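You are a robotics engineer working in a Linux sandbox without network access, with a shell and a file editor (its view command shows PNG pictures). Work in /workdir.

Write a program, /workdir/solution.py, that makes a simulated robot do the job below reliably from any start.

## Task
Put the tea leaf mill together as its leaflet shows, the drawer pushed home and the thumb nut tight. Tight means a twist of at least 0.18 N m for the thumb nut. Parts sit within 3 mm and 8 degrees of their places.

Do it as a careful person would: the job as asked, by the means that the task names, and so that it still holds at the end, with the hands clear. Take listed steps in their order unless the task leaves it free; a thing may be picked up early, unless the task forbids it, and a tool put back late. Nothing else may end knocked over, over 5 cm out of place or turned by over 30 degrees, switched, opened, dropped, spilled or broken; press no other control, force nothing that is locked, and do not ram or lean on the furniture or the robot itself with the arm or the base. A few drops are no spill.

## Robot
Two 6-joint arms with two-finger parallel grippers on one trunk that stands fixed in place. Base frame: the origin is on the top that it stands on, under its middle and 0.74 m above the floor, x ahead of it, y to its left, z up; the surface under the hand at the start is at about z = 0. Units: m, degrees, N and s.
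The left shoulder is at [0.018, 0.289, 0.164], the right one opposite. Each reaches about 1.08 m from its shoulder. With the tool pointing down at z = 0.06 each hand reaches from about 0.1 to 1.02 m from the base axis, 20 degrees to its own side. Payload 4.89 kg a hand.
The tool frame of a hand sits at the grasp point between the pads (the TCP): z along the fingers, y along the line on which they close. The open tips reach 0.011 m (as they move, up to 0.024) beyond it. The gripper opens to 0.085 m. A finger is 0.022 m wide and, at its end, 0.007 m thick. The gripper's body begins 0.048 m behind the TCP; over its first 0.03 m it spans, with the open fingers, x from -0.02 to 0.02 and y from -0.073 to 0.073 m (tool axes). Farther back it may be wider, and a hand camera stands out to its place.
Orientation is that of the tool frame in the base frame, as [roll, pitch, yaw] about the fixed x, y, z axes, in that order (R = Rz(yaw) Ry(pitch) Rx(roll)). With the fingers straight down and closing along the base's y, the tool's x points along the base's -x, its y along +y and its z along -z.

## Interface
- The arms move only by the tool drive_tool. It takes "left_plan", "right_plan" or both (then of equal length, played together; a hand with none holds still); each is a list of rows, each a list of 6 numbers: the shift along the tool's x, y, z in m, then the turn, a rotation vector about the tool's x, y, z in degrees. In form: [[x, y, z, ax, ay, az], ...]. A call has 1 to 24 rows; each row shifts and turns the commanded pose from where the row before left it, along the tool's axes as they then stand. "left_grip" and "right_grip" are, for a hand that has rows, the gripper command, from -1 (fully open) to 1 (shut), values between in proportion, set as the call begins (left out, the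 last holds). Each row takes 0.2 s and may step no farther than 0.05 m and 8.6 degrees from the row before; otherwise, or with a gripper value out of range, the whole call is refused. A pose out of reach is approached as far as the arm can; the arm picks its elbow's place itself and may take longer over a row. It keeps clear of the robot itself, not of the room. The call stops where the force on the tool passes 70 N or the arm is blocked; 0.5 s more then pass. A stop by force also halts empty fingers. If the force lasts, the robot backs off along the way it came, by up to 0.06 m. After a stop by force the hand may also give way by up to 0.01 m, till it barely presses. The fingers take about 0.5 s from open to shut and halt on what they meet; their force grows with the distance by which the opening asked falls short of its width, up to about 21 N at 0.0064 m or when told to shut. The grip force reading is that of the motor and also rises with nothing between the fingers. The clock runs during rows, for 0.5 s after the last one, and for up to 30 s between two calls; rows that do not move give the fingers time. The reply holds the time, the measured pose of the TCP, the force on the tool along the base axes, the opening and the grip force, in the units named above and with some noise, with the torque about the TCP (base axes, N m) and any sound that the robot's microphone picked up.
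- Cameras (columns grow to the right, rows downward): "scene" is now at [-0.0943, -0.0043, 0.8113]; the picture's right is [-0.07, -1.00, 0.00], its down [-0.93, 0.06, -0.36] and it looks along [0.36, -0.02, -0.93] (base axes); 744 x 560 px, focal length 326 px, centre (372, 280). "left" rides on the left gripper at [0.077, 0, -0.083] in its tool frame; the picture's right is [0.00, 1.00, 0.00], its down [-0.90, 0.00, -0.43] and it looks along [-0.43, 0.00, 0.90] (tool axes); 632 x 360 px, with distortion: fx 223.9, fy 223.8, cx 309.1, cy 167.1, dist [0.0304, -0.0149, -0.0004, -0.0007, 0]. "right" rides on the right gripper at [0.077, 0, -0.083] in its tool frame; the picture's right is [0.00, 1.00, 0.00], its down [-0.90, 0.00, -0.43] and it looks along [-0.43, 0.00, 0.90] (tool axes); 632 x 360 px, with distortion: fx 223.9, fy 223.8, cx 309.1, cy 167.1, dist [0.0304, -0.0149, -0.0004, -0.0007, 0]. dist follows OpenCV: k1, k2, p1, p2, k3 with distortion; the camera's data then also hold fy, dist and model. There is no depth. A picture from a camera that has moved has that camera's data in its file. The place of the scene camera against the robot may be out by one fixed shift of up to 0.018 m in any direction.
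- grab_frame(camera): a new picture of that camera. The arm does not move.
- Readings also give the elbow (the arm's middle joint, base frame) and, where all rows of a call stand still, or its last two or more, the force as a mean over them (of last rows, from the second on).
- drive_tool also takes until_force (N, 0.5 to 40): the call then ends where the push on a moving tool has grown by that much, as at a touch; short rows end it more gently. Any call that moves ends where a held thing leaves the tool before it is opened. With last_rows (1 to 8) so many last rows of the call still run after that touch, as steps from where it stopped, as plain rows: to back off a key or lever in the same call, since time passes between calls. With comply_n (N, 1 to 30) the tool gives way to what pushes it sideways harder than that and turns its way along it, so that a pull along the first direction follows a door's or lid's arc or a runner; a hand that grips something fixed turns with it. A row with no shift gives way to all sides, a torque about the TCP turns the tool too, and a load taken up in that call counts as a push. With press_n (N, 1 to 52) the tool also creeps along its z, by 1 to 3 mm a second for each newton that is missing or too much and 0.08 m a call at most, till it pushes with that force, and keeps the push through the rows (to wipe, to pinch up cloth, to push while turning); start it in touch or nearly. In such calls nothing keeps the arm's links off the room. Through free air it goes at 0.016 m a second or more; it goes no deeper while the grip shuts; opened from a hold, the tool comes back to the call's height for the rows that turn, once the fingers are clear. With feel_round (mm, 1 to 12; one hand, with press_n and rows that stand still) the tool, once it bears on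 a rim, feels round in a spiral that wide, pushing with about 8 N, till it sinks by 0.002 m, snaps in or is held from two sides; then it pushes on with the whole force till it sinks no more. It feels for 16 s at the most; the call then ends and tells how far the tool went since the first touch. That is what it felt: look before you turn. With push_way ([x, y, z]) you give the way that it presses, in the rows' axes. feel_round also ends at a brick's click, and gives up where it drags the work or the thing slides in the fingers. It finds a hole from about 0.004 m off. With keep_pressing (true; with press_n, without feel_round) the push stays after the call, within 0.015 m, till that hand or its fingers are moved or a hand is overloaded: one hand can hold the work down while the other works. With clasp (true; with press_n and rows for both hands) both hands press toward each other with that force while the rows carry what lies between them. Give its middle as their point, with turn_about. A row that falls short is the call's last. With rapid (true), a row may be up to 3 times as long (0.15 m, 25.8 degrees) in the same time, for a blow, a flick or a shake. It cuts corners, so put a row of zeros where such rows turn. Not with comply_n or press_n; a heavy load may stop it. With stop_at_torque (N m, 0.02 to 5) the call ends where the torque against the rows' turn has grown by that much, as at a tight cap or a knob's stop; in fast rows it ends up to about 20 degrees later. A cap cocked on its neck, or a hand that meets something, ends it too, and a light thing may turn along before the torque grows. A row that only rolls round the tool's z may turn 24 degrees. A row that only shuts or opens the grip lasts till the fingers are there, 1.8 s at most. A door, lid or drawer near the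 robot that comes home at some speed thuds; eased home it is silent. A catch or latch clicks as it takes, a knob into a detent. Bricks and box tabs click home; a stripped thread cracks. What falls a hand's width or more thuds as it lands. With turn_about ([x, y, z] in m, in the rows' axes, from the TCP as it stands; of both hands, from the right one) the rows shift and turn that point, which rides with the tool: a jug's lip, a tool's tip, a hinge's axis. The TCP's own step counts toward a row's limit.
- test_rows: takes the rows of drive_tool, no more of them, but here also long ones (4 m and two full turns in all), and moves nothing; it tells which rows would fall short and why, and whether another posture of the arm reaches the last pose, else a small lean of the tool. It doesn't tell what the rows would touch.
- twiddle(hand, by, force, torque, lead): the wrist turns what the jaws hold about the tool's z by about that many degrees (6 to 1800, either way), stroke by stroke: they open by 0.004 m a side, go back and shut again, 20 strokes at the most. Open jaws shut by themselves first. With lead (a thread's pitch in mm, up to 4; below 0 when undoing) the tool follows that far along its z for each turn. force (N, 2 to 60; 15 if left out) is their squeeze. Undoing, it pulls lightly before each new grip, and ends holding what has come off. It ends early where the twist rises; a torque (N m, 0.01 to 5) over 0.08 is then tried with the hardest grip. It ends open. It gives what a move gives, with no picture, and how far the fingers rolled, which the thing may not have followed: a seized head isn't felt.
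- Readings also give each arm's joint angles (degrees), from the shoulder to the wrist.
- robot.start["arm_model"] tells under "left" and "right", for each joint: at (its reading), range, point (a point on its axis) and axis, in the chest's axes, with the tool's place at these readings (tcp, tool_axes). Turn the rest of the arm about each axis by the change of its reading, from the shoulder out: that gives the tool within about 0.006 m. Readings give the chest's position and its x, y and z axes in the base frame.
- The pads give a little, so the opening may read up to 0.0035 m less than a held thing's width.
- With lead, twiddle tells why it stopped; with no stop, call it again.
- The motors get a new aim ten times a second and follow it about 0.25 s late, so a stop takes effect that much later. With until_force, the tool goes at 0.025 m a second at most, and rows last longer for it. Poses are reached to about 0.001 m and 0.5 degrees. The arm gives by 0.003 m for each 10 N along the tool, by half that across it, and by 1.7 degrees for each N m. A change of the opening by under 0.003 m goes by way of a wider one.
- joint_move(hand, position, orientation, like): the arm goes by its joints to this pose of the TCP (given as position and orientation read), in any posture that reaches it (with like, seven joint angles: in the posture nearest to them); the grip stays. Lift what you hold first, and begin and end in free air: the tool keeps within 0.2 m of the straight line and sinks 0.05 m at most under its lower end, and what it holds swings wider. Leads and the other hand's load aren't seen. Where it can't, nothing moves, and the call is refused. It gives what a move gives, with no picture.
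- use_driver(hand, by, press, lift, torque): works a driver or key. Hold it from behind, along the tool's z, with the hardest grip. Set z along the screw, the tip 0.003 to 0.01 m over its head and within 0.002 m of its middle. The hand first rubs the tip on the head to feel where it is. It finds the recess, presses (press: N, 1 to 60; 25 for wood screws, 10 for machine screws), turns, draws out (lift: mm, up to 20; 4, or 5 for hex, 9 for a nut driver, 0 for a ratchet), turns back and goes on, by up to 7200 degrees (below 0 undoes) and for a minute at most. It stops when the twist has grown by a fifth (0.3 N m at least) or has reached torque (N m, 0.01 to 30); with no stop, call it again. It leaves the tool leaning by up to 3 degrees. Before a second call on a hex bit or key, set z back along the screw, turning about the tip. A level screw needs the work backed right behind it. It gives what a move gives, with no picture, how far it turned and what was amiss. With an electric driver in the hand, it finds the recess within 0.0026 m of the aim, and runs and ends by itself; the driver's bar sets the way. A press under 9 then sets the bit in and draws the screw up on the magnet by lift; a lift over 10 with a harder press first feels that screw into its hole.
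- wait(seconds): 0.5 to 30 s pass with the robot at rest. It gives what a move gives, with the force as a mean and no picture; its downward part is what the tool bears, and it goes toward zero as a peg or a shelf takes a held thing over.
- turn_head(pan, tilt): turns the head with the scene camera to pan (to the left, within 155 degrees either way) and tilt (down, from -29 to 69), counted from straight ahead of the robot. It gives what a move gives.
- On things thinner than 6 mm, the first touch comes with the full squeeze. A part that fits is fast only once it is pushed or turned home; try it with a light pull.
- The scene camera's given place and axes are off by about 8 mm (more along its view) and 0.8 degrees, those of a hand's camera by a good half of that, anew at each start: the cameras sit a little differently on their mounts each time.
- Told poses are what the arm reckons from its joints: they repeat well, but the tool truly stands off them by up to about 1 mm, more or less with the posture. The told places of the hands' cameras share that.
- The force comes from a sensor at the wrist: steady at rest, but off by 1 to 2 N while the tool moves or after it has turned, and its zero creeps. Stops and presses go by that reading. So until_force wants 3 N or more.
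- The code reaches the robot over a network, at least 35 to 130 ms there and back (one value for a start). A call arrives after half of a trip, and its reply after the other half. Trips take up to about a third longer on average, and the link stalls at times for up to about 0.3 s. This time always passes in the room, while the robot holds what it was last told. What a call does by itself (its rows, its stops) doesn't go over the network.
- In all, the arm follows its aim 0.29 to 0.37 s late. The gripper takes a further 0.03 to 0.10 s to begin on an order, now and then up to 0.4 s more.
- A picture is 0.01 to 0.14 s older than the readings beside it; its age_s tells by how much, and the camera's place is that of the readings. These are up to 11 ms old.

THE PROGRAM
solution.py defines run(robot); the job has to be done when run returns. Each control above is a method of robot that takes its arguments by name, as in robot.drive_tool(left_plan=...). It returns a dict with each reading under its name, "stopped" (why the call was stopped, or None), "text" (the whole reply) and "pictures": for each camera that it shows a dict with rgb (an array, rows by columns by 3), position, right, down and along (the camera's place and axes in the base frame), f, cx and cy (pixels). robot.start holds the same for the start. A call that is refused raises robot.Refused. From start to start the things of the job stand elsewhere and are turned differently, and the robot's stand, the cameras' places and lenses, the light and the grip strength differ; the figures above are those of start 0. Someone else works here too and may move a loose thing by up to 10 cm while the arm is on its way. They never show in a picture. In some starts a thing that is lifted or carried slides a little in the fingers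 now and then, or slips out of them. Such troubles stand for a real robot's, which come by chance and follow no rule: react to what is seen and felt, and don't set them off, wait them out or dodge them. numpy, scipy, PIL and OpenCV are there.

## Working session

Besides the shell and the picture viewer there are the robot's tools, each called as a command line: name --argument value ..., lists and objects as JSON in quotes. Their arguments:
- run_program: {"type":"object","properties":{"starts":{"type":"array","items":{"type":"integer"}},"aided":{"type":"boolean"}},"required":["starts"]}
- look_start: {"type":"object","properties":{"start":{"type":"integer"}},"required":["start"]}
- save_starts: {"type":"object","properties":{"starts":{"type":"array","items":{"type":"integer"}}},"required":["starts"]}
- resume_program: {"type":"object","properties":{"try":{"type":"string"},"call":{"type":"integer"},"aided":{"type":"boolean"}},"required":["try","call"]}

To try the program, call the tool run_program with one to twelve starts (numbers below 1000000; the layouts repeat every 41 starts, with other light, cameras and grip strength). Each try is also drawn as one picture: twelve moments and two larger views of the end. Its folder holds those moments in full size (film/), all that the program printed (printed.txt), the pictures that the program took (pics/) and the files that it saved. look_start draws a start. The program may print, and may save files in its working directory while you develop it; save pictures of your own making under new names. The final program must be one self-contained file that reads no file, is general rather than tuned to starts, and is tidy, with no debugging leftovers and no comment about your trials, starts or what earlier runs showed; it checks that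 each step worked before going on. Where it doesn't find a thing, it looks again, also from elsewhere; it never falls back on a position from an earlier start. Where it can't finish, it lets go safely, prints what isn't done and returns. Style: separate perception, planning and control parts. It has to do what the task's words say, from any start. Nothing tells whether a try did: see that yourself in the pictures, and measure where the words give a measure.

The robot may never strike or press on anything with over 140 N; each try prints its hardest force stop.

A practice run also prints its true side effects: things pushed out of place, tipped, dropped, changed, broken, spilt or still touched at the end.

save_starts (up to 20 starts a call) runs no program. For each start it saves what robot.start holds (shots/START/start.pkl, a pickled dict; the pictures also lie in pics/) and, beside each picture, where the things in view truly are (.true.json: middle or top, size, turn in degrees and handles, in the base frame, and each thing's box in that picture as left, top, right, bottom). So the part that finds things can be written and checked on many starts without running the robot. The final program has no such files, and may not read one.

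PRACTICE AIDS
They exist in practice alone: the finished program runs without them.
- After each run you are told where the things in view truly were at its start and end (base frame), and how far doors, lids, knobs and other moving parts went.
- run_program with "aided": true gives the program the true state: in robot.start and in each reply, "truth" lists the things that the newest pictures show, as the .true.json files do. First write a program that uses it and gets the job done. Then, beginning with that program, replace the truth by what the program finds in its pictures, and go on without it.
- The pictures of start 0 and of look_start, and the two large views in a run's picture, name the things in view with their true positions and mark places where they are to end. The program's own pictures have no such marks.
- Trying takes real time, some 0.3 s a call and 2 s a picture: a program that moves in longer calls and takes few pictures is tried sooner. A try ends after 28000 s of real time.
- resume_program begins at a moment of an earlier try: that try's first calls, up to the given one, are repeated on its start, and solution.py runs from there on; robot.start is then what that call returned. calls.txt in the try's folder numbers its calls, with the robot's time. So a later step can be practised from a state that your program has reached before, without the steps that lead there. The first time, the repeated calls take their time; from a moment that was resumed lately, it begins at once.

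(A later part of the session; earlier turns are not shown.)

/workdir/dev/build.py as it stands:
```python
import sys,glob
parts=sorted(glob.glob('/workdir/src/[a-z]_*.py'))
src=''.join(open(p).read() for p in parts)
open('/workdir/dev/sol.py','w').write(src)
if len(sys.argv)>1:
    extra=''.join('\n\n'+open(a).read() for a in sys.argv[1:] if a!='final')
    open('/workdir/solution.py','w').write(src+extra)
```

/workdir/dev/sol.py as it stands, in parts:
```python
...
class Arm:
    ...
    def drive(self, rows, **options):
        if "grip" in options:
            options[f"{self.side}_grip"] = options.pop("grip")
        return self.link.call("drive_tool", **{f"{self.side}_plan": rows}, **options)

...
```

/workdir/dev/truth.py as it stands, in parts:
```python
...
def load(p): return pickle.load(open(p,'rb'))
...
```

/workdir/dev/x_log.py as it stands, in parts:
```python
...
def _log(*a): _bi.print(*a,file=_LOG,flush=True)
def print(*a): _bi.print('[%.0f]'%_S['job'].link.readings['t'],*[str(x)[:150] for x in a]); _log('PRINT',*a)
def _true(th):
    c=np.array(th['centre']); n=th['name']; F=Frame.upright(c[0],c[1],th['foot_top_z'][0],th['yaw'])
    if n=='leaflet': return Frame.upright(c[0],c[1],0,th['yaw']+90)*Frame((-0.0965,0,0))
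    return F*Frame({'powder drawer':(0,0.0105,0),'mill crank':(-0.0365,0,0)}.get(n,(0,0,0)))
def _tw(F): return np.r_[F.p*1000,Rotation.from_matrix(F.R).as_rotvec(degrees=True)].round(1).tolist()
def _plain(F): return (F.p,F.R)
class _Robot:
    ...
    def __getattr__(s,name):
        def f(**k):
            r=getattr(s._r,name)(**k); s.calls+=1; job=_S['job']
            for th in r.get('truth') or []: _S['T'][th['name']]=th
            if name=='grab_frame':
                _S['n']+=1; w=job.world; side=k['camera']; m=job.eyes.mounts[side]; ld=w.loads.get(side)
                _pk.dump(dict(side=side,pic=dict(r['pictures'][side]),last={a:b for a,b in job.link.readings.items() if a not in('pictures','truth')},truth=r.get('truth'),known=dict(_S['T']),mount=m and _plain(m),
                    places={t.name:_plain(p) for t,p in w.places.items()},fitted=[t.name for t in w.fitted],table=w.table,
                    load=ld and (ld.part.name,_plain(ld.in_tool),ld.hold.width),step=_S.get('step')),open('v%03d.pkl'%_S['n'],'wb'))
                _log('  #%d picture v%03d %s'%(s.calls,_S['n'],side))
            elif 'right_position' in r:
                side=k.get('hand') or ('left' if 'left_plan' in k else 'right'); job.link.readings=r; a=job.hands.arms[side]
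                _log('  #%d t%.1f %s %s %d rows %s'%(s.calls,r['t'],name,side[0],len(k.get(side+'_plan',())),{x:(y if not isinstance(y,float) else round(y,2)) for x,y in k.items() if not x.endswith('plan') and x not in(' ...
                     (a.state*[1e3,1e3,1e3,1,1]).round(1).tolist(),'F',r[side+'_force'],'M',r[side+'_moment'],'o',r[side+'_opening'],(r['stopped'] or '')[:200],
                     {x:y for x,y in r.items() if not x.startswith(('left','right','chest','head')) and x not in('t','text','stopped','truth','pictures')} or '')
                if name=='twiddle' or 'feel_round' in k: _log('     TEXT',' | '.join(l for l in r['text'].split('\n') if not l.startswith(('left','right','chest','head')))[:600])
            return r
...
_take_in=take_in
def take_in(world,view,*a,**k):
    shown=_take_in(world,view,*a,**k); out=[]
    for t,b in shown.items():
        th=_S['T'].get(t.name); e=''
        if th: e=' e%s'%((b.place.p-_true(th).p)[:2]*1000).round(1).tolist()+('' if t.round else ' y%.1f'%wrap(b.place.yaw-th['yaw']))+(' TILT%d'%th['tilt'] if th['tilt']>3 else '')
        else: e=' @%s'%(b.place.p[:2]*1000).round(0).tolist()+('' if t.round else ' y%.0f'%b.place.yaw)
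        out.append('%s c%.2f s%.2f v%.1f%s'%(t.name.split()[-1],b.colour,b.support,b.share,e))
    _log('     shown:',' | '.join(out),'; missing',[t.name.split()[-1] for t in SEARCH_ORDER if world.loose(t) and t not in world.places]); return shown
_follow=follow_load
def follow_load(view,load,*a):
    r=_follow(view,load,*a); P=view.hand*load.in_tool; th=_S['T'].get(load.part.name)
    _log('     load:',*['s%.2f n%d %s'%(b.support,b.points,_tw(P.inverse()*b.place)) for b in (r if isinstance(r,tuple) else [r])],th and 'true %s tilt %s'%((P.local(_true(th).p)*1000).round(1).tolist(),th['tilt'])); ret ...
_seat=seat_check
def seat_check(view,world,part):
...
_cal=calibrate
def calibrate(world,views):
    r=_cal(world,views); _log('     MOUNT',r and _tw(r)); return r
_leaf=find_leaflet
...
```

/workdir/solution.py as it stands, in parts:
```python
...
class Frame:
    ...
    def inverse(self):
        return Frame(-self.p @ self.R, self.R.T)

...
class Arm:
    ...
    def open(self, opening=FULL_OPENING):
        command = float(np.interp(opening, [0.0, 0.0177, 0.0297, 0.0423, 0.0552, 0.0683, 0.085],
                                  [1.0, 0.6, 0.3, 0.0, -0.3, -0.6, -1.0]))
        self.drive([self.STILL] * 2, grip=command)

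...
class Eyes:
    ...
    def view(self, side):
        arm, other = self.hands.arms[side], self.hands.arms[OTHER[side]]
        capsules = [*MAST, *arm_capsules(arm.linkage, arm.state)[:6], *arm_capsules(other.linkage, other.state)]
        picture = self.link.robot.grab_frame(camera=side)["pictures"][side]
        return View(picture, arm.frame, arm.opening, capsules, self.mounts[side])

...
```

```bash
cd /workdir; python3 - <<'E'
p='dev/x_log.py'; s=open(p).read()
old=s[s.index('def follow_load'):s.index('_seat=seat_check')]
new='''def follow_load(view,load,*a):
    first=load.looked is None; b=_follow(view,load,*a); th=_S['T'].get(load.part.name); P=view.hand*load.in_tool
    _log('     load:','FIRST' if first else '','s%.2f n%d'%(b.support,b.points),'seen-vs-used',_tw(P.inverse()*b.place),'change',_tw(load.taken.inverse()*load.in_tool),th and 'true-used %s tilt %s'%(((_true(th).p-P.p)*1000).round(1).tolist(),th['tilt'])); return b
'''
s=s.replace(old,new)
s=s.replace("def take_in(world,view,*a,**k):\n    shown=_take_in(world,view,*a,**k); out=[]","def take_in(world,view,*a,**k):\n    shown=_take_in(world,view,*a,**k); out=[]\n    if _S.get('quiet'): return shown")
s=s.replace("    r=_cal(world,views); _log('     MOUNT',r and _tw(r)); return r","    _S['quiet']=True; r=_cal(world,views); _S['quiet']=False; _log('     MOUNT',r and _tw(r))\n    for v in views: take_in(world,v)\n    return r")
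s=s.replace("load=ld and (ld.part.name,_plain(ld.in_tool),ld.hold.width)","load=ld and (ld.part.name,_plain(ld.in_tool),ld.hold.width,ld.taken and _plain(ld.taken),ld.looked and _plain(ld.looked))")
open(p,'w').write(s)
E
python3 dev/build.py dev/x_log.py; python3 -c "import ast;ast.parse(open('solution.py').read())"
```

```text
(no output)
```

run_program --starts '[17,8,26,13]' --aided true

```text
start 17: the program ran to its end; ended at 774 s after 334 calls; force stops 0; side effects: none; picture: runs/018_start17/film.png
truly, at the start (base frame, m): leaf mill base middle [0.203, -0.055, 0.085], turned 56.0 degrees; powder drawer middle [0.253, 0.126, 0.017], turned 37.0 degrees; burr cone middle [0.398, 0.169, 0.013], turned 59.0 degrees; burr ring middle [0.271, 0.275, 0.01], turned 56.0 degrees; copper hopper middle [0.392, 0.01, 0.025], turned -179.0 degrees; hopper lid middle [0.403, -0.369, 0.011], turned -26.0 degrees; mill crank middle [0.338, -0.204, 0.018], turned 31.0 degrees; thumb nut middle [0.316, -0.355, 0.008], turned 52.0 degrees; leaflet middle [0.55, -0.075, 0.133], turned -92.0 degrees
truly, at the end (base frame, m): leaf mill base middle [0.201, -0.054, 0.085], turned 55.0 degrees; powder drawer middle [0.217, -0.066, 0.031], turned 55.0 degrees; burr cone middle [0.201, -0.054, 0.088], turned 59.0 degrees; burr ring middle [0.2, -0.054, 0.085], turned 39.0 degrees; copper hopper middle [0.201, -0.054, 0.106], turned -169.0 degrees; hopper lid middle [0.201, -0.054, 0.136], turned -27.0 degrees; mill crank middle [0.222, -0.025, 0.165], turned 53.0 degrees; thumb nut middle [0.201, -0.054, 0.166], turned -111.0 degrees; leaflet middle [0.55, -0.075, 0.133], turned -92.0 degrees
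[88] Setback: the drawer does not go in
[115] Setback: the drawer does not go in
[140] Setback: the drawer does not go in
[237] Setback: the burr cone does not go down
[329] Setback: stopped in row 6 (right hand): the held thing left the tool; the commanded pose is now the measured one
[366] Setback: the leaf mill base is not where it was
[374] Setback: the leaf mill base is not where it was
[382] Setback: the leaf mill base is not where it was
[390] Setback: the leaf mill base is not where it was
[482] Setback: stopped in row 1 (right hand): the held thing left the tool; the commanded pose is now the measured one
[514] Setback: stopped in row 5 (right hand): the held thing left the tool; the commanded pose is now the measured one
[774] end; calls 334 pictures 93 real 1359 s cpu 69 s

start 8: the program ran to its end; ended at 378 s after 181 calls; force stops 0; side effects: wm drawer is still touched; picture: runs/018_start8/film.png
truly, at the start (base frame, m): leaf mill base middle [0.155, -0.172, 0.085], turned -101.0 degrees; powder drawer middle [0.417, 0.049, 0.017], turned 47.0 degrees; burr cone middle [0.18, 0.1, 0.013], turned -131.0 degrees; burr ring middle [0.347, 0.21, 0.01], turned 103.0 degrees; copper hopper middle [0.285, -0.334, 0.025], turned -4.0 degrees; hopper lid middle [0.367, -0.472, 0.011], turned 172.0 degrees; mill crank middle [0.333, -0.224, 0.018], turned -119.0 degrees; thumb nut middle [0.195, -0.03, 0.008], turned -46.0 degrees; leaflet middle [0.613, 0.015, 0.133], turned -91.0 degrees
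truly, at the end (base frame, m): leaf mill base middle [0.166, -0.175, 0.085], turned -101.0 degrees; powder drawer middle [0.053, -0.153, 0.203], turned -101.0 degrees; burr cone middle [0.18, 0.1, 0.013], turned -131.0 degrees; burr ring middle [0.347, 0.21, 0.01], turned 103.0 degrees; copper hopper middle [0.285, -0.334, 0.025], turned -4.0 degrees; hopper lid middle [0.367, -0.472, 0.011], turned 172.0 degrees; mill crank middle [0.333, -0.224, 0.018], turned -119.0 degrees; thumb nut middle [0.195, -0.03, 0.008], turned -46.0 degrees
[72] Setback: stopped in row 7 (right hand): the held thing left the tool; the commanded pose is now the measured one
[132] Setback: the powder drawer has moved
[190] Setback: the drawer does not go in
[216] Setback: the drawer does not go in
[241] Setback: the drawer does not go in
[269] Setback: the drawer does not go in
[301] Setback: the part does not come into line with the mill
[319] Setback: the part met something on its way to the mill
[344] Setback: the drawer does not go in
[369] Setback: the leaf mill base has moved
[378] Not done: powder drawer, burr cone, burr ring, copper hopper, hopper lid, mill crank, thumb nut
[378] end; calls 181 pictures 48 real 583 s cpu 45 s

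start 26: the program ran to its end; ended at 373 s after 136 calls; force stops 0; side effects: wm drawer is still touched; picture: runs/018_start26/film.png
truly, at the start (base frame, m): leaf mill base middle [0.215, 0.074, 0.085], turned 105.0 degrees; powder drawer middle [0.071, 0.152, 0.017], turned -169.0 degrees; burr cone middle [0.477, 0.434, 0.013], turned -147.0 degrees; burr ring middle [0.302, 0.28, 0.01], turned -6.0 degrees; copper hopper middle [0.359, -0.18, 0.025], turned 119.0 degrees; hopper lid middle [0.321, -0.082, 0.011], turned 89.0 degrees; mill crank middle [0.173, -0.118, 0.018], turned -129.0 degrees; thumb nut middle [0.39, 0.03, 0.008], turned 14.0 degrees; leaflet middle [0.58, 0.029, 0.133], turned -97.0 degrees
truly, at the end (base frame, m): leaf mill base middle [0.215, 0.074, 0.085], turned 105.0 degrees; powder drawer middle [0.335, 0.107, 0.193], turned 106.0 degrees; burr cone middle [0.477, 0.434, 0.013], turned -147.0 degrees; burr ring middle [0.302, 0.28, 0.01], turned -6.0 degrees; copper hopper middle [0.359, -0.18, 0.025], turned 119.0 degrees; hopper lid middle [0.321, -0.082, 0.011], turned 89.0 degrees; mill crank middle [0.173, -0.118, 0.018], turned -129.0 degrees; thumb nut middle [0.39, 0.03, 0.008], turned 14.0 degrees; leaflet middle [0.58, 0.029, 0.133], turned -97.0 degrees
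[104] Setback: the leaf mill base is not where it was
[139] Setback: the leaf mill base is not where it was
[173] Setback: the leaf mill base is not where it was
[207] Setback: the leaf mill base is not where it was
[241] Setback: the leaf mill base is not where it was
[275] Setback: the leaf mill base is not where it was
[308] Setback: the part met something on its way to the mill
[327] Setback: the part met something on its way to the mill
[346] Setback: the part met something on its way to the mill
[365] Setback: the part met something on its way to the mill
[373] Not done: powder drawer, burr cone, burr ring, copper hopper, hopper lid, mill crank, thumb nut
[373] end; calls 136 pictures 33 real 576 s cpu 35 s

start 13: the program ran to its end; ended at 346 s after 129 calls; force stops 0; side effects: wm drawer is still touched; picture: runs/018_start13/film.png
truly, at the start (base frame, m): leaf mill base middle [0.162, -0.009, 0.085], turned 28.0 degrees; powder drawer middle [0.2, 0.168, 0.017], turned 98.0 degrees; burr cone middle [0.368, 0.383, 0.013], turned -68.0 degrees; burr ring middle [0.381, 0.071, 0.01], turned -37.0 degrees; copper hopper middle [0.263, -0.366, 0.025], turned -31.0 degrees; hopper lid middle [0.302, -0.072, 0.011], turned 85.0 degrees; mill crank middle [0.294, -0.195, 0.018], turned 154.0 degrees; thumb nut middle [0.205, -0.139, 0.008], turned -82.0 degrees; leaflet middle [0.616, 0.087, 0.133], turned -87.0 degrees
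truly, at the end (base frame, m): leaf mill base middle [0.162, -0.01, 0.085], turned -18.0 degrees; powder drawer middle [0.126, -0.121, 0.207], turned -18.0 degrees; burr cone middle [0.368, 0.383, 0.013], turned -68.0 degrees; burr ring middle [0.381, 0.071, 0.01], turned -37.0 degrees; copper hopper middle [0.263, -0.366, 0.025], turned -31.0 degrees; hopper lid middle [0.302, -0.072, 0.011], turned 85.0 degrees; mill crank middle [0.294, -0.195, 0.018], turned 154.0 degrees; thumb nut middle [0.205, -0.139, 0.008], turned -82.0 degrees
[120] Setback: the leaf mill base is not where it was
[147] Setback: the leaf mill base is not where it was
[174] Setback: the leaf mill base is not where it was
[200] Setback: the leaf mill base is not where it was
[227] Setback: the leaf mill base is not where it was
[254] Setback: the part met something on its way to the mill
[275] Setback: the part met something on its way to the mill
[296] Setback: the part met something on its way to the mill
[316] Setback: the part met something on its way to the mill
[336] Setback: the part met something on its way to the mill
[346] Not done: powder drawer, burr cone, burr ring, copper hopper, hopper lid, mill crank, thumb nut
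[346] end; calls 129 pictures 34 real 558 s cpu 39 s
```

```bash
cd /workdir; cat > dev/lg.py <<'E'
import sys,re
# lg.py run from_t to_t [width]: compact log
f,a,b=sys.argv[1],float(sys.argv[2]),float(sys.argv[3]); w=int(sys.argv[4]) if len(sys.argv)>4 else 200; t=0
keep=sys.argv[5].split(',') if len(sys.argv)>5 else None
for l in open('runs/%s/log.txt'%f):
    m=re.match(r'  #\d+ t([\d.]+)',l)
    if m: t=float(m.group(1))
    if a<=t<=b:
        l=re.sub(r' M \[[^]]*\]','',l.rstrip()).replace('drive_tool ','').replace('right_','').replace('left_','').replace(', ',' ').replace(' ; missing []','').replace("'","").replace('the commanded pose is now the measured one','')
        if keep and 'shown:' in l: l='     shown: '+' | '.join(x for x in l[12:].split(' | ') if x.split()[0:1] and x.split()[0] in keep)+(' ;'+l.split(';')[-1] if 'missing' in l else '')
        print(l.strip()[:w])
E
python3 dev/lg.py 018_start17 12 170 190 base,drawer
```

```text
#11 t20.5 r 10 rows  [243.3 -46.9 245.1 10.9 -18.8] F [-1.1 0.3 0.7] o 0.0852
#12 picture v005 right
shown: base c0.60 s0.97 v1.0 e[-2.8 0.5] y-179.9 | drawer c1.00 s0.86 v0.5 e[-2.3 -0.2] y-0.2
#13 t24.9 r 14 rows  [221.0 -173.1 241.6 101.0 31.4] F [-3.8 3.0 -1.2] o 0.0852
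#14 picture v006 right
shown: base c0.60 s0.92 v1.0 e[1.8 -7.9] y-179.9 | drawer c0.92 s0.79 v1.0 e[0.7 -11.3] y-0.8
#15 t29.6 r 16 rows  [312.7 -33.4 219.8 10.9 -44.1] F [-2.0 0.1 0.3] o 0.0852
#16 picture v007 right
shown: base c0.71 s0.95 v1.0 e[-3.3 0.4] y-179.9 | drawer c1.00 s0.82 v0.2 e[-0.7 -3.6] y-0.5
#17 t34.3 r 16 rows  [175.1 63.8 241.5 -79.1 30.7] F [4.3 -2.5 2.0] o 0.0852
#18 picture v008 right
shown: base c0.60 s0.89 v1.0 e[-0.8 7.3] y-179.6
MOUNT [-0.6 0.7 -1.0 -0.6 0.1 -0.4]
shown: base c0.62 s0.97 v1.0 e[0.7 0.7] y-179.5 | drawer c1.00 s0.85 v0.8 e[0.5 0.8] y0.2
shown: base c0.71 s0.92 v1.0 e[0.5 0.8] y-179.5 | drawer c0.94 s0.86 v1.0 e[0.1 -0.7] y1.4
shown: base c0.70 s0.94 v1.0 e[1.3 0.9] y-179.5 | drawer c1.00 s0.88 v0.5 e[0.2 0.8] y0.2
shown: base c0.65 s0.89 v1.0 e[0.4 -0.5] y-179.3
>> find_front
front 2 [ 1:1.2/0.25 2:1.1/0.84  0:1.2/0.14 3:1.1/0.09]
front 2 [ 1:1.2/0.25 2:1.1/0.84  0:1.2/0.14 3:1.1/0.09]
front 2 [ 1:1.2/0.25 2:1.1/0.84  0:1.2/0.14 3:1.1/0.09]
>> take right [265.0 111.0 31.0 -53.0 -32.0] score 0.015 powder drawer
#19 t47.6 r 10 rows  [287.5 82.2 225.4 -52.8 -31.9] F [1.0 0.0 0.5] o 0.0852
#20 t48.9 r 2 rows {grip: -0.88} [287.3 82.1 225.3 -52.8 -31.9] F [1.4 0.1 -0.1] o 0.08
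#21 picture v009 right
shown: base c0.59 s0.91 v0.3 e[0.3 -0.1] y0.5 | drawer c0.95 s0.88 v1.0 e[0.7 -0.0] y0.4
#22 t55.0 r 24 rows {until_force: 5.0} [287.6 81.5 109.3 -52.8 -31.9] F [0.4 0.4 0.9] o 0.08
#23 t56.7 r 5 rows {until_force: 5.0} [287.7 80.3 89.6 -52.3 -32.0] F [-0.2 -0.2 0.0] o 0.08
#24 t58.4 r 5 rows {until_force: 5.0} [282.1 90.1 73.1 -52.3 -31.9] F [-0.4 -0.4 -0.1] o 0.08
#25 picture v010 right
shown: base c0.51 s0.89 v0.2 e[0.4 -0.8] y0.6 | drawer c0.93 s0.92 v1.0 e[0.9 0.2] y0.3
#26 t62.1 r 12 rows {until_force: 5.0} [266.1 110.9 30.2 -52.8 -31.9] F [-0.1 0.8 0.4] o 0.08
#27 t63.8 r 3 rows {grip: 1.0} [266.3 110.8 30.6 -52.8 -31.9] F [0.0 0.3 3.4] o 0.0564
#28 picture v011 right
load: FIRST s0.94 n629 seen-vs-used [0.2 0.2 0.6 0.1 -0.0 0.3] change [0.0 0.0 0.0 0.0 0.0 0.0] true-used [-1.4 0.5 -0.0] tilt 0
shown:
#29 t65.5 r 3 rows  [265.0 111.4 39.8 -52.8 -31.9] F [0.3 0.5 -0.9] o 0.0564
#30 t67.4 r 6 rows  [283.8 85.5 90.6 -52.8 -32.3] F [0.1 0.3 -0.2] o 0.0564
#31 t69.5 r 7 rows  [287.6 82.2 225.0 -52.8 -32.0] F [0.1 0.3 -0.7] o 0.0564
>> slide_in right [281.0 -107.0 44.0 -33.0 -32.0] score 0.014 powder drawer
#32 t72.2 r 10 rows  [316.4 -130.2 225.1 -33.7 -31.9] F [-0.8 0.2 -0.6] o 0.0564
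#33 picture v012 right
load:  s0.86 n629 seen-vs-used [0.2 0.2 0.6 0.1 -0.0 0.3] change [0.5 -0.4 0.1 0.1 0.0 0.1] true-used [-1.6 0.1 0.4] tilt 0
shown: base c0.54 s0.84 v0.4 e[0.6 0.1] y0.4
#34 t73.7 r 1 rows  [315.1 -129.8 225.1 -33.7 -31.9] F [-1.0 1.0 -0.7] o 0.0564
#35 t79.2 r 24 rows {until_force: 5.0} [315.0 -129.4 106.8 -33.7 -31.9] F [0.1 -0.6 -0.3] o 0.0564
#36 t82.7 r 14 rows {until_force: 5.0} [316.1 -130.1 46.7 -33.7 -31.9] F [0.0 0.8 -0.4] o 0.0564
#37 picture v013 right
load:  s0.89 n626 seen-vs-used [0.2 0.2 0.6 0.1 -0.0 0.3] change [0.2 -0.2 -0.2 0.4 0.0 0.0] true-used [-1.0 0.1 0.1] tilt 0
shown: base c0.70 s0.91 v0.5 e[0.4 0.4] y0.5
#38 t84.3 r 2 rows  [311.5 -126.4 46.6 -33.2 -31.2] F [0.3 -0.2 -0.2] o 0.0564
#39 t85.8 r 11 rows {until_force: 3} [301.1 -119.9 46.8 -33.3 -31.2] F [-0.3 0.2 -0.8] o 0.0564 stopped in row 4 (right hand): the force on the tool changed by as much as was asked; the comm
#40 picture v014 right
load:  s0.83 n626 seen-vs-used [0.2 0.2 0.6 0.1 -0.0 0.3] change [0.7 -0.5 0.0 0.1 0.0 -0.0] true-used [-1.8 -0.1 -0.9] tilt 1
shown: base c0.85 s0.84 v0.5 e[0.6 0.7] y0.5
#41 t88.0 r 5 rows {until_force: 5.0} [315.7 -129.1 46.1 -33.8 -31.8] F [-0.4 0.4 0.4] o 0.0564
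PRINT Setback: the drawer does not go in
>> get_clear
#42 t93.5 r 24 rows {until_force: 12} [315.6 -129.5 164.6 -33.8 -31.8] F [0.4 -0.4 -0.7] o 0.0564
#43 t97.0 r 14 rows {until_force: 12} [315.1 -129.7 225.6 -33.7 -31.7] F [0.1 -0.2 -0.6] o 0.0564
>> slide_in right [281.0 -105.0 44.0 -34.0 -32.0] score 0.015 powder drawer
#44 t97.9 r 1 rows  [316.0 -129.1 224.5 -33.3 -32.2] F [0.1 0.3 -0.6] o 0.0564
#45 picture v015 right
load:  s0.86 n619 seen-vs-used [0.2 0.2 0.6 0.1 -0.0 0.3] change [0.7 -1.5 -2.5 -3.1 -0.0 -0.0] true-used [-2.1 0.3 -1.5] tilt 3
shown: base c0.56 s0.83 v0.4 e[1.0 0.1] y0.4
#46 t99.9 r 2 rows  [316.1 -130.5 224.4 -33.8 -35.1] F [0.4 0.4 -0.4] o 0.0564
#47 t105.4 r 24 rows {until_force: 5.0} [317.0 -130.4 104.1 -33.8 -35.0] F [0.3 0.0 -0.2] o 0.0564
#48 t108.5 r 12 rows {until_force: 5.0} [316.6 -130.3 49.8 -33.2 -34.9] F [-0.3 0.4 -0.2] o 0.0564
#49 picture v016 right
load:  s0.90 n608 seen-vs-used [0.2 0.2 0.6 0.1 -0.0 0.3] change [0.5 -2.7 -4.5 -5.2 -0.0 -0.1] true-used [-2.3 1.3 -2.2] tilt 3
shown: base c0.69 s0.89 v0.6 e[0.7 0.2] y0.5
#50 t110.1 r 2 rows {until_force: 5.0} [316.6 -129.6 50.0 -33.4 -37.4] F [-0.1 -0.5 -0.8] o 0.0564
#51 picture v017 right
load:  s0.88 n609 seen-vs-used [0.2 0.2 0.6 0.1 -0.0 0.3] change [0.4 -2.4 -4.1 -5.4 -0.0 0.0] true-used [-1.7 1.0 -0.1] tilt 1
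shown: base c0.74 s0.90 v0.6 e[0.6 0.3] y0.5
#52 t111.6 r 2 rows  [311.8 -127.3 49.7 -33.9 -37.3] F [0.1 -0.5 -0.7] o 0.0564
#53 t112.8 r 12 rows {until_force: 3} [308.7 -124.7 49.5 -33.8 -37.3] F [-0.3 0.6 -0.5] o 0.0564 stopped in row 3 (right hand): the force on the tool changed by as much as was asked; the com
#54 picture v018 right
load:  s0.89 n605 seen-vs-used [0.2 0.2 0.6 0.1 -0.0 0.3] change [0.4 -2.9 -4.3 -5.5 -0.0 0.0] true-used [-1.3 0.3 -0.4] tilt 1
shown: base c0.74 s0.91 v0.6 e[1.2 -0.1] y0.2
#55 t114.6 r 3 rows {until_force: 5.0} [316.0 -130.2 50.3 -33.7 -37.2] F [-0.2 -0.4 -0.7] o 0.0564
PRINT Setback: the drawer does not go in
>> get_clear
#56 t120.1 r 24 rows {until_force: 12} [317.3 -131.5 169.8 -33.3 -37.7] F [-0.2 0.2 -0.8] o 0.0564
#57 t123.4 r 13 rows {until_force: 12} [316.4 -130.1 225.1 -33.9 -36.9] F [0.1 -0.5 -0.6] o 0.0564
>> slide_in right [280.0 -106.0 41.0 -34.0 -37.0] score 0.015 powder drawer
#58 t124.3 r 1 rows  [314.2 -130.0 225.1 -33.9 -37.5] F [0.7 -0.5 -0.2] o 0.0564
#59 picture v019 right
load:  s0.92 n591 seen-vs-used [0.2 0.2 0.6 0.1 -0.0 0.3] change [0.3 -4.2 -7.0 -9.2 -0.0 0.1] true-used [-2.6 1.2 -3.2] tilt 5
shown: base c0.65 s0.81 v0.3 e[1.4 -0.1] y0.2
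#60 t126.1 r 2 rows  [315.9 -129.9 225.4 -33.8 -41.3] F [0.2 -0.1 -0.2] o 0.0564
#61 t131.6 r 24 rows {until_force: 5.0} [316.5 -130.7 106.0 -33.8 -41.3] F [-0.4 -0.2 -0.3] o 0.0564
#62 t134.9 r 13 rows {until_force: 5.0} [315.8 -129.9 46.7 -33.8 -41.3] F [0.0 0.2 -0.6] o 0.0564
#63 picture v020 right
load:  s0.90 n591 seen-vs-used [0.2 0.2 0.6 0.1 -0.0 0.3] change [0.4 -4.5 -7.1 -9.5 -0.0 -0.1] true-used [-1.5 0.9 -0.7] tilt 1
shown: base c0.69 s0.72 v0.6 e[1.2 0.0] y0.2
#64 t136.6 r 2 rows  [310.4 -127.2 46.5 -33.8 -41.7] F [-0.1 -0.2 -0.9] o 0.0564
#65 t138.0 r 12 rows {until_force: 3} [303.8 -123.0 46.3 -33.9 -41.8] F [0.1 0.5 -0.1] o 0.0564 stopped in row 4 (right hand): the force on the tool changed by as much as was asked; the comm
#66 picture v021 right
load:  s0.86 n594 seen-vs-used [0.2 0.2 0.6 0.1 -0.0 0.3] change [0.3 -4.6 -7.8 -9.4 -0.0 -0.3] true-used [-1.3 0.8 0.1] tilt 1
shown: base c0.67 s0.80 v0.7 e[1.3 0.3] y0.2
#67 t139.9 r 4 rows {until_force: 5.0} [315.2 -129.7 46.0 -33.3 -41.3] F [-0.3 -0.4 -0.3] o 0.0564
PRINT Setback: the drawer does not go in
>> get_clear
#68 t145.4 r 24 rows {until_force: 12} [314.6 -128.8 165.1 -33.3 -41.3] F [-0.1 0.1 -1.0] o 0.0564
#69 t148.7 r 13 rows {until_force: 12} [315.5 -129.7 225.0 -33.3 -41.2] F [0.0 -0.3 -0.6] o 0.0564
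>> slide_in right [281.0 -106.0 40.0 -34.0 -41.0] score 0.013 powder drawer
#70 t149.6 r 1 rows  [315.5 -129.7 224.9 -33.3 -41.3] F [0.1 -0.3 -0.6] o 0.0564
#71 picture v022 right
load:  s0.89 n593 seen-vs-used [0.2 0.2 0.6 0.1 -0.0 0.3] change [0.5 -4.4 -7.2 -9.4 -0.0 0.0] true-used [-1.1 0.6 -0.8] tilt 1
shown:
#72 t151.4 r 1 rows  [316.1 -130.8 224.8 -33.8 -41.7] F [-0.2 0.0 -0.2] o 0.0564
#73 t156.9 r 24 rows {until_force: 5.0} [315.5 -129.8 107.4 -33.8 -41.3] F [-0.2 -0.4 0.6] o 0.0564
#74 t160.2 r 13 rows {until_force: 5.0} [315.3 -129.4 49.4 -33.8 -41.3] F [0.1 0.4 -0.8] o 0.0564
#75 picture v023 right
load:  s0.90 n593 seen-vs-used [0.2 0.2 0.6 0.1 -0.0 0.3] change [0.5 -4.4 -7.0 -9.4 -0.0 -0.0] true-used [-2.0 0.3 -0.5] tilt 1
shown: base c0.73 s0.86 v0.6 e[1.0 0.3] y0.2
#76 t161.8 r 2 rows  [310.4 -127.3 48.4 -33.8 -41.7] F [0.5 0.2 -0.9] o 0.0564
#77 t165.1 r 12 rows {until_force: 3} [269.3 -99.7 47.7 -33.8 -41.7] F [-0.4 0.5 -0.6] o 0.0564 stopped in row 12 (right hand): the force on the tool changed by as much as was asked; the com
#78 picture v024 right
load:  s0.45 n596 seen-vs-used [0.2 0.2 0.6 0.1 -0.0 0.3] change [0.8 -4.2 -7.5 -9.3 -0.0 -0.2] true-used [-1.8 -0.1 0.4] tilt 1
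shown: base c0.67 s0.81 v0.6 e[1.1 0.4] y0.3
#79 t166.9 r 2 rows {grip: -0.69} [269.4 -99.6 48.9 -33.8 -41.2] F [-0.4 0.3 -0.3] o 0.0724
>> push_home
```

```bash
cd /workdir; python3 - <<'E'
p='dev/lg.py'; s=open(p).read()
s=s.replace("        print(l.strip()[:w])","        l=re.sub(r'seen-vs-used \\[[^]]*\\] ','',l); l=re.sub(r'stopped in row (\\d+) \\(\\w+ hand\\): ',r'STOP\\1 ',l).replace('the force on the tool changed by as much as was asked','force').replace('until_force','uf')\n        if 'picture' in l: print(l.split()[2],end=' '); continue\n        print(l.strip()[:w])")
open(p,'w').write(s)
E
python3 dev/lg.py 018_start17 166 400 190 base,cone,ring
```

```text
#79 t166.9 r 2 rows {grip: -0.69} [269.4 -99.6 48.9 -33.8 -41.2] F [-0.4 0.3 -0.3] o 0.0724
>> push_home
#80 t170.6 r 15 rows {uf: 5.0} [324.9 -135.7 38.8 -33.8 -41.2] F [0.1 -0.1 0.6] o 0.0724
#81 t172.5 r 3 rows {grip: 1.0} [324.9 -135.7 38.6 -33.8 -41.6] F [-0.1 -0.1 0.8] o 0.0
#82 t175.9 r 13 rows {uf: 3} [280.9 -105.8 39.2 -33.8 -41.6] F [0.3 0.0 0.0] o 0.0 STOP13 force; the commanded pose now lies on the rows line as far along as the tool got {STOP13 "force; the
#83 t177.2 r 3 rows  [293.6 -114.0 39.3 -33.9 -41.2] F [0.0 0.2 0.2] o 0.0
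#84 t179.6 r 9 rows  [292.9 -114.8 225.6 -33.9 -41.3] F [0.0 0.1 -0.3] o 0.0
#85 t181.3 r 2 rows {grip: -1.0} [293.0 -114.8 225.5 -33.9 -41.4] F [-0.1 0.1 -0.3] o 0.0852
>> check powder drawer
#86 t186.9 r 24 rows  [281.8 -106.5 217.8 145.5 15.7] F [-5.8 1.9 -1.4] o 0.0852
#87 t187.8 r 1 rows  [281.6 -106.5 218.2 146.1 15.9] F [-5.8 2.1 -1.3] o 0.0852
v025 shown: base c0.52 s0.86 v1.0 e[0.8 0.9] y0.3 | ring c0.92 s0.75 v1.0 e[-0.3 2.0] | cone c0.99 s0.95 v1.0 e[-0.4 2.5]
seat: powder drawer s0.89 n57 [-0.1 0.1 0.0 -0.0 -0.0 -0.0] true [-0.4 -0.3 0.0 0.0 0.0 0.0] tilt 0
>> take right [391.0 173.0 28.0 165.0 -32.0] score 0.015 burr cone
#89 t191.4 r 7 rows  [281.6 112.1 257.2 162.5 -26.2] F [-6.0 -0.1 -0.9] o 0.0852
#90 t192.9 r 4 rows  [354.9 182.0 225.7 165.1 -31.9] F [-5.4 -0.3 -0.3] o 0.0852
#91 t194.2 r 2 rows {grip: -0.32} [354.8 181.9 225.7 165.1 -31.9] F [-5.5 -0.1 -0.2] o 0.056
v026 shown: base c0.68 s0.90 v0.6 e[0.2 -0.6] y0.5 | ring c0.76 s0.98 v0.4 e[0.3 0.1] | cone c0.87 s0.97 v1.0 e[0.2 1.0]
#93 t200.1 r 24 rows {uf: 5.0} [355.9 181.8 107.1 165.1 -31.9] F [-0.3 0.4 0.1] o 0.056
#94 t202.0 r 6 rows {uf: 5.0} [355.7 181.4 86.5 165.0 -32.3] F [0.0 0.6 0.1] o 0.056
#95 t203.6 r 5 rows {uf: 5.0} [366.6 178.7 70.3 165.1 -31.9] F [-0.4 -0.8 -0.1] o 0.056
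v027 shown: cone c0.86 s0.98 v1.0 e[-0.2 1.4]
#97 t206.9 r 11 rows {uf: 5.0} [390.8 172.1 27.5 165.1 -31.9] F [0.5 0.2 0.5] o 0.056
#98 t208.4 r 3 rows {grip: 1.0} [390.8 172.2 27.6 165.1 -31.9] F [0.4 0.0 0.6] o 0.0308
v028 load: FIRST s0.92 n130 change [0.0 0.0 0.0 0.0 0.0 0.0] true-used [0.2 -0.4 -0.0] tilt 0
shown:
#100 t210.0 r 3 rows  [391.1 172.0 37.7 165.1 -32.3] F [0.0 0.5 -0.8] o 0.0308
#101 t211.7 r 5 rows  [361.2 180.4 88.2 164.7 -32.3] F [0.6 0.2 -0.7] o 0.0308
#102 t213.8 r 7 rows  [355.0 182.9 225.4 164.7 -31.6] F [0.3 0.4 -0.7] o 0.0308
>> put_on right [194.0 -53.0 103.0 165.0 -32.0] score 0.015 burr cone
#103 t217.1 r 13 rows  [195.3 -54.0 226.3 165.3 -32.3] F [0.0 0.5 -0.7] o 0.0308
v029 load:  s0.91 n127 change [0.1 0.1 0.5 -0.0 0.1 -0.0] true-used [0.4 -0.2 -0.3] tilt 0
shown: base c0.56 s0.95 v0.5 e[1.1 0.8] y-0.0 | ring c0.83 s0.90 v1.0 e[-0.0 -0.7]
#105 t218.6 r 1 rows  [195.3 -51.5 226.3 164.9 -32.0] F [0.6 0.0 -0.1] o 0.0308
#106 t220.4 r 6 rows {uf: 5.0} [194.9 -51.8 204.8 165.3 -32.0] F [-0.2 0.3 -0.4] o 0.0308
v030 load:  s0.92 n130 change [-0.1 -0.0 0.4 -0.0 0.0 -0.0] true-used [0.3 -0.1 -0.6] tilt 1
shown: base c0.57 s0.93 v0.5 e[0.6 1.0] y0.2 | ring c0.85 s0.84 v1.0 e[-0.5 0.1]
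#108 t222.0 r 2 rows  [194.2 -50.8 201.6 164.8 -32.0] F [-0.1 0.5 -0.4] o 0.0308
#109 t223.7 r 20 rows {uf: 10} [194.3 -50.8 183.3 164.7 -31.9] F [-0.4 -0.1 -0.9] o 0.0308 STOP6 force; the commanded pose now lies on the rows line as far along as the tool got {STOP6 "forc
v031 load:  s0.88 n131 change [0.2 0.0 0.3 0.1 -0.2 -0.0] true-used [0.6 -0.1 -0.0] tilt 1
shown: base c0.59 s0.93 v0.5 e[0.7 0.9] y0.3 | ring c0.85 s0.79 v1.0 e[-0.4 0.0]
#111 t236.8 r 2 rows {press_n: 8 feel_round: 3} [194.4 -51.3 118.4 164.8 -32.0] F [-3.2 -2.3 1.5] o 0.0308
TEXT t: 236.8
PRINT Setback: the burr cone does not go down
>> get_clear
#112 t242.1 r 23 rows {uf: 12} [195.1 -51.4 224.2 164.8 -31.9] F [0.0 -0.2 -0.8] o 0.0308
>> put_on right [195.0 -51.0 102.0 165.0 -32.0] score 0.015 burr cone
#113 t243.2 r 2 rows  [194.8 -50.8 227.7 165.3 -32.3] F [0.4 -0.1 -0.5] o 0.0308
v032 load:  s0.91 n131 change [-0.2 -0.1 0.6 0.0 -0.0 -0.0] true-used [0.2 -0.2 -0.7] tilt 1
shown: base c0.48 s0.95 v0.5 e[0.8 0.9] y0.2 | ring c0.84 s0.85 v1.0 e[-0.7 -0.8]
#115 t244.5 r 1 rows  [195.0 -50.8 227.7 164.7 -31.6] F [0.1 0.0 -0.7] o 0.0308
#116 t246.4 r 6 rows {uf: 5.0} [195.4 -51.4 204.4 164.8 -31.9] F [0.0 0.1 0.3] o 0.0308
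v033 load:  s0.92 n130 change [-0.0 -0.2 0.2 0.1 -0.0 -0.0] true-used [0.6 0.4 0.0] tilt 0
shown: base c0.59 s0.94 v0.5 e[0.9 0.8] y0.2 | ring c0.84 s0.79 v1.0 e[-0.6 -0.5]
#118 t247.9 r 2 rows  [194.5 -52.2 201.8 165.3 -32.2] F [0.0 0.4 -0.4] o 0.0308
#119 t252.6 r 20 rows {uf: 10} [194.7 -51.1 108.7 164.7 -31.9] F [-3.6 -3.6 1.7] o 0.0308
#120 t254.3 r 2 rows {grip: -0.13} [194.7 -51.2 108.7 164.7 -31.9] F [0.1 -0.6 0.1] o 0.0484
#121 t256.4 r 7 rows  [195.1 -49.9 226.1 164.7 -32.2] F [-0.1 -0.2 -0.4] o 0.0484
>> check burr cone
#122 t258.8 r 8 rows  [236.1 -74.9 226.6 146.5 16.1] F [-0.4 2.3 -1.5] o 0.0484
v034 shown: base c0.52 s0.89 v1.0 e[0.3 1.4] y0.3 | ring c0.91 s0.73 v1.0 e[0.1 1.7]
seat: burr cone s0.91 n58 [0.1 -0.2 0.9 -0.0 0.0 -0.0] true [0.8 0.6 0.0 0.0 0.0 4.0] tilt 0
>> take right [267.0 273.0 32.0 225.0 -32.0] score 0.014 burr ring
#124 t262.8 r 13 rows  [241.5 245.6 223.7 224.8 -31.9] F [0.6 -0.4 -0.3] o 0.0484
#125 t264.1 r 2 rows {grip: -0.69} [241.7 246.0 224.4 224.9 -31.9] F [0.6 -0.5 -0.4] o 0.0724
v035 shown: ring c1.00 s0.89 v1.0 e[1.0 0.1]
#127 t269.9 r 24 rows {uf: 5.0} [242.0 245.8 106.0 224.9 -31.9] F [0.0 -0.1 0.2] o 0.0724
#128 t271.3 r 4 rows {uf: 5.0} [242.0 245.3 91.0 224.9 -31.9] F [0.2 -0.2 0.0] o 0.0724
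#129 t273.0 r 5 rows {uf: 5.0} [249.4 252.1 74.2 225.3 -31.9] F [-0.4 0.3 -0.4] o 0.0724
v036 shown: ring c0.99 s0.74 v1.0 e[0.9 0.2]
#131 t276.4 r 12 rows {uf: 5.0} [267.7 270.6 31.8 224.9 -32.2] F [0.0 -0.2 0.5] o 0.0724
#132 t278.3 r 3 rows {grip: 1.0} [267.7 270.6 32.0 224.8 -32.2] F [0.1 -0.5 0.4] o 0.0472
v037 load: FIRST s0.80 n222 change [0.0 0.0 0.0 0.0 0.0 0.0] true-used [-0.1 0.1 -0.0] tilt 0
shown:
#134 t279.9 r 3 rows  [267.0 271.4 42.2 224.9 -32.2] F [0.4 0.0 -0.5] o 0.0472
#135 t281.7 r 6 rows  [245.4 248.7 93.3 225.0 -31.8] F [0.0 -0.4 -1.1] o 0.0472
#136 t283.8 r 7 rows  [240.4 246.4 225.0 225.0 -31.8] F [0.0 -0.4 -0.4] o 0.0472
>> put_on right [197.0 -56.0 107.0 210.0 -32.0] score 0.015 burr ring
#137 t287.3 r 14 rows  [197.7 -55.6 230.3 210.2 -32.2] F [-0.3 0.0 -0.7] o 0.0472
v038 load:  s0.77 n222 change [-0.3 -0.4 -2.4 0.2 -0.1 0.0] true-used [-0.8 -0.1 -1.9] tilt 3
shown: base c0.38 s0.90 v0.3 e[0.3 1.0] y0.2
#139 t289.1 r 1 rows  [197.5 -55.6 230.3 210.2 -32.2] F [0.1 -0.1 0.1] o 0.0472
#140 t290.8 r 5 rows {uf: 5.0} [198.1 -55.3 213.0 209.7 -31.8] F [-0.6 0.3 -0.2] o 0.0472
v039 load:  s0.77 n219 change [-0.5 -0.7 -2.9 -0.6 -0.8 -0.0] true-used [-0.6 -0.1 -3.0] tilt 3
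shown: base c0.48 s0.87 v0.4 e[0.1 0.9] y0.3
#142 t292.5 r 2 rows  [197.0 -55.9 208.8 209.7 -31.7] F [0.1 0.2 -0.4] o 0.0472
#143 t297.6 r 22 rows {uf: 10} [197.2 -55.9 110.8 210.1 -32.2] F [-0.5 -0.9 7.2] o 0.0472
#144 t299.2 r 2 rows {grip: -0.5} [197.1 -56.0 110.8 210.2 -32.2] F [-0.3 0.0 -0.3] o 0.0644
#145 t301.5 r 8 rows  [198.3 -55.4 230.2 210.2 -31.8] F [-0.4 0.0 -0.7] o 0.0644
>> check burr ring
#146 t304.5 r 11 rows  [236.3 -75.5 222.5 146.5 16.3] F [-1.6 2.5 -1.4] o 0.0644
v040 shown: base c0.53 s0.90 v1.0 e[0.2 1.3] y0.3
seat: burr ring s0.88 n109 [-0.1 -0.2 0.3 -0.0 0.0 -0.0] true [0.0 0.0 0.0 0.0 0.0 -15.0] tilt 0
>> take right [389.0 14.0 47.0 150.0 -32.0] score 0.015 copper hopper
#148 t307.7 r 8 rows  [356.7 32.8 225.3 149.8 -31.9] F [-0.5 -0.4 -0.1] o 0.0644
#149 t309.0 r 2 rows {grip: -0.93} [356.6 32.8 225.2 149.7 -32.3] F [-0.7 -0.4 -0.2] o 0.0824
v041 shown:
#151 t314.9 r 24 rows {uf: 5.0} [357.3 32.5 109.0 150.2 -32.0] F [0.1 0.3 -0.3] o 0.0824
#152 t315.8 r 1 rows {uf: 5.0} [356.9 31.1 105.7 150.2 -31.9] F [-0.2 0.0 0.2] o 0.0824
#153 t317.5 r 5 rows {uf: 5.0} [366.6 26.0 90.6 150.1 -31.7] F [0.2 0.5 -0.1] o 0.0824
v042 shown:
#155 t321.0 r 12 rows {uf: 5.0} [388.4 13.2 46.9 150.0 -32.3] F [0.2 -0.1 0.2] o 0.0824
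#156 t322.4 r 3 rows {grip: 1.0} [388.5 13.5 47.1 149.8 -32.3] F [0.1 -0.8 2.8] o 0.0572
v043 load: FIRST s0.99 n269 change [0.0 0.0 0.0 0.0 0.0 0.0] true-used [0.5 -0.1 -0.0] tilt 0
shown:
#158 t324.4 r 4 rows  [388.6 13.3 56.7 149.9 -31.9] F [0.3 -0.7 -0.8] o 0.0572
#159 t326.1 r 5 rows  [361.3 29.4 107.3 150.0 -32.1] F [0.5 -0.9 -0.8] o 0.0572
#160 t328.9 r 6 rows  [356.9 31.5 225.4 150.0 -31.9] F [-0.1 -0.8 -0.5] o 0.0 STOP6 the held thing left the tool;  {heard: thud STOP6 the held thing left the tool; }
PRINT Setback: STOP6 the held thing left the tool;
>> get_clear
>> seek copper hopper
#161 t331.0 r 6 rows  [396.0 11.3 240.7 118.3 -22.0] F [0.2 0.5 -0.4] o 0.0
#162 t335.1 r 17 rows  [348.2 11.3 257.0 0.3 1.0] F [5.5 -0.9 0.3] o 0.0
v044 shown: base c0.69 s0.78 v0.3 e[0.5 0.5] y0.6
>> take right [367.0 30.0 47.0 -0.0 -32.0] score 0.015 copper hopper
#164 t337.8 r 6 rows  [403.3 28.9 224.9 -0.1 -32.0] F [4.3 -0.6 -0.1] o 0.0
#165 t339.5 r 2 rows {grip: -0.93} [403.3 28.8 224.8 -0.1 -32.0] F [4.3 -0.8 0.2] o 0.082
v045 shown: base c0.52 s0.89 v0.9 e[-0.2 0.2] y0.5
#167 t345.4 r 24 rows {uf: 5.0} [402.5 30.8 107.8 -0.1 -32.2] F [0.0 -0.1 0.3] o 0.082
#168 t346.2 r 1 rows {uf: 5.0} [404.0 30.5 106.6 -0.0 -31.8] F [0.5 -0.1 -0.1] o 0.082
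#169 t348.1 r 6 rows {uf: 5.0} [393.5 30.3 89.6 -0.1 -32.0] F [0.2 0.1 -0.1] o 0.082
v046 shown:
#171 t351.6 r 11 rows {uf: 5.0} [367.2 29.6 47.3 -0.1 -32.2] F [-0.5 -0.7 0.1] o 0.082
#172 t353.1 r 3 rows {grip: 1.0} [367.3 29.5 47.4 -0.1 -32.2] F [-0.2 -0.5 0.5] o 0.0576
v047 load: FIRST s0.94 n258 change [0.0 0.0 0.0 0.0 0.0 0.0] true-used [-1.6 0.7 -0.0] tilt 0
shown:
#174 t354.9 r 3 rows  [367.1 29.6 57.3 -0.1 -31.8] F [0.3 -0.2 -0.6] o 0.0576
#175 t356.8 r 6 rows  [398.4 29.6 107.8 -0.1 -31.8] F [-0.4 -0.6 -0.7] o 0.0576
#176 t358.7 r 6 rows  [404.0 29.7 224.9 0.3 -32.2] F [-0.3 -0.2 -0.9] o 0.0576
>> put_on right [206.0 -54.0 128.0 -0.0 -32.0] score 0.015 copper hopper
#177 t361.1 r 8 rows  [267.4 -61.9 278.8 -1.0 -35.4] F [0.5 -0.1 -0.6] o 0.0576
#178 t362.6 r 4 rows  [206.6 -53.1 248.2 -0.2 -32.2] F [0.1 -0.3 -0.4] o 0.0576
v048 load:  s0.92 n256 change [0.0 -0.3 0.5 -0.0 -0.1 -0.0] true-used [-0.9 0.5 -0.3] tilt 0
shown:
#180 t363.8 r 1 rows  [206.6 -53.6 247.8 0.3 -31.8] F [0.2 -0.5 -0.3] o 0.0576
#181 t365.7 r 6 rows {uf: 5.0} [206.4 -53.6 224.6 -0.2 -32.3] F [-0.1 0.5 -0.7] o 0.0576
v049 load:  s0.92 n252 change [-0.0 -0.0 0.8 0.0 0.1 0.0] true-used [-1.5 -0.2 -1.0] tilt 0
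shown:
PRINT Setback: the leaf mill base is not where it was
>> get_clear
>> seek leaf mill base
#183 t367.9 r 6 rows  [157.2 -54.6 257.9 0.1 1.2] F [1.0 0.0 -1.2] o 0.0576
v050 load:  s0.97 n255 change [-0.0 -0.2 0.2 0.0 0.2 0.0] true-used [-14.2 -0.4 -18.9] tilt 33
shown: base c0.73 s0.87 v0.6 e[0.0 0.5] y0.5
>> put_on right [206.0 -53.0 128.0 0.0 -32.0] score 0.015 copper hopper
#185 t370.9 r 6 rows  [206.5 -53.3 246.2 0.2 -32.0] F [-0.2 0.3 -0.6] o 0.0576
v051 load:  s0.95 n256 change [-0.2 -0.0 0.7 -0.0 -0.0 -0.0] true-used [-1.7 0.4 -0.5] tilt 0
shown:
#187 t372.1 r 1 rows  [206.5 -53.4 246.2 0.1 -31.9] F [-0.5 -0.3 -0.6] o 0.0576
#188 t373.9 r 6 rows {uf: 5.0} [206.5 -53.0 225.7 -0.4 -31.9] F [0.1 0.0 -0.5] o 0.0576
v052 load:  s0.94 n256 change [-0.2 -0.2 0.5 -0.0 0.2 0.0] true-used [-0.8 0.2 -0.8] tilt 0
shown:
PRINT Setback: the leaf mill base is not where it was
>> get_clear
>> seek leaf mill base
#190 t376.2 r 6 rows  [158.0 -54.0 256.6 -0.1 1.0] F [1.1 -0.1 -0.9] o 0.0568
v053 load:  s0.98 n249 change [-0.1 0.0 -1.8 0.0 1.3 0.0] true-used [-13.9 -0.0 -18.8] tilt 32
shown: base c0.73 s0.86 v0.6 e[0.4 0.8] y0.4
>> put_on right [206.0 -53.0 130.0 0.0 -31.0] score 0.015 copper hopper
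#192 t378.8 r 5 rows  [205.5 -52.7 249.2 0.0 -30.9] F [0.2 0.2 -1.1] o 0.0568
v054 load:  s0.93 n251 change [-0.1 -0.2 -2.0 -0.0 1.0 0.0] true-used [-1.7 -0.1 -0.7] tilt 0
shown:
#194 t380.0 r 1 rows  [206.7 -53.5 249.0 0.0 -30.9] F [0.2 0.1 -0.8] o 0.0568
#195 t381.9 r 6 rows {uf: 5.0} [205.7 -52.8 227.8 0.0 -30.9] F [0.3 -0.4 0.2] o 0.0568
v055 load:  s0.95 n249 change [-0.2 -0.2 -1.4 0.0 1.2 0.0] true-used [-1.9 -0.1 -0.9] tilt 0
shown:
PRINT Setback: the leaf mill base is not where it was
>> get_clear
>> seek leaf mill base
#197 t384.0 r 5 rows  [158.1 -53.5 257.0 -0.1 0.8] F [1.6 -0.7 -0.7] o 0.0568
v056 load:  s0.97 n257 change [-0.5 -0.0 -1.8 0.0 1.3 0.0] true-used [-14.5 -0.2 -18.9] tilt 32
shown: base c0.73 s0.86 v0.6 e[0.0 0.6] y0.4
>> put_on right [206.0 -53.0 130.0 0.0 -31.0] score 0.015 copper hopper
#199 t386.8 r 5 rows  [205.2 -52.3 249.3 0.0 -30.6] F [0.4 -0.2 -0.1] o 0.0568
v057 load:  s0.94 n256 change [-0.4 -0.4 -1.9 -0.0 1.2 0.0] true-used [-1.4 0.9 -0.9] tilt 0
shown:
#201 t388.0 r 1 rows  [206.4 -52.6 248.9 0.0 -30.8] F [0.4 0.0 -0.2] o 0.0568
#202 t389.9 r 6 rows {uf: 5.0} [205.8 -53.7 227.4 0.0 -30.8] F [-0.1 -0.1 -0.2] o 0.0568
v058 load:  s0.94 n252 change [-0.4 -0.3 -1.6 0.0 1.3 0.0] true-used [-0.9 -0.2 -1.3] tilt 0
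shown:
PRINT Setback: the leaf mill base is not where it was
>> get_clear
>> seek leaf mill base
#204 t391.9 r 5 rows  [157.5 -53.0 257.0 -0.2 0.6] F [1.4 -0.6 -0.8] o 0.0568
v059 load:  s0.97 n247 change [-0.2 -0.0 -1.6 0.0 1.3 0.0] true-used [-13.9 0.3 -19.1] tilt 32
shown: base c0.77 s0.89 v0.6 e[0.3 0.6] y0.4
>> put_on right [206.0 -53.0 130.0 0.0 -31.0] score 0.015 copper hopper
#206 t394.6 r 5 rows  [206.1 -53.0 248.8 0.3 -30.5] F [0.0 -0.3 -0.5] o 0.0568
v060 load:  s0.92 n266 change [-0.8 -0.4 -4.1 -0.0 1.9 0.0] true-used [-1.1 0.4 -0.1] tilt 0
shown:
#208 t395.9 r 1 rows  [206.0 -53.2 249.5 -0.1 -30.2] F [0.2 -0.6 -0.6] o 0.0568
#209 t397.5 r 5 rows {uf: 5.0} [205.7 -53.3 229.9 -0.1 -30.0] F [0.1 0.9 -0.6] o 0.0568
v061 load:  s0.89 n266 change [-0.6 -0.1 -4.1 -0.0 1.9 0.0] true-used [-1.3 0.1 -1.2] tilt 0
shown: base c0.49 s0.91 v0.2 e[-0.0 1.0] y0.4
#211 t399.2 r 2 rows  [205.6 -53.1 225.1 -0.2 -29.7] F [0.3 0.3 -0.5] o 0.0568
```

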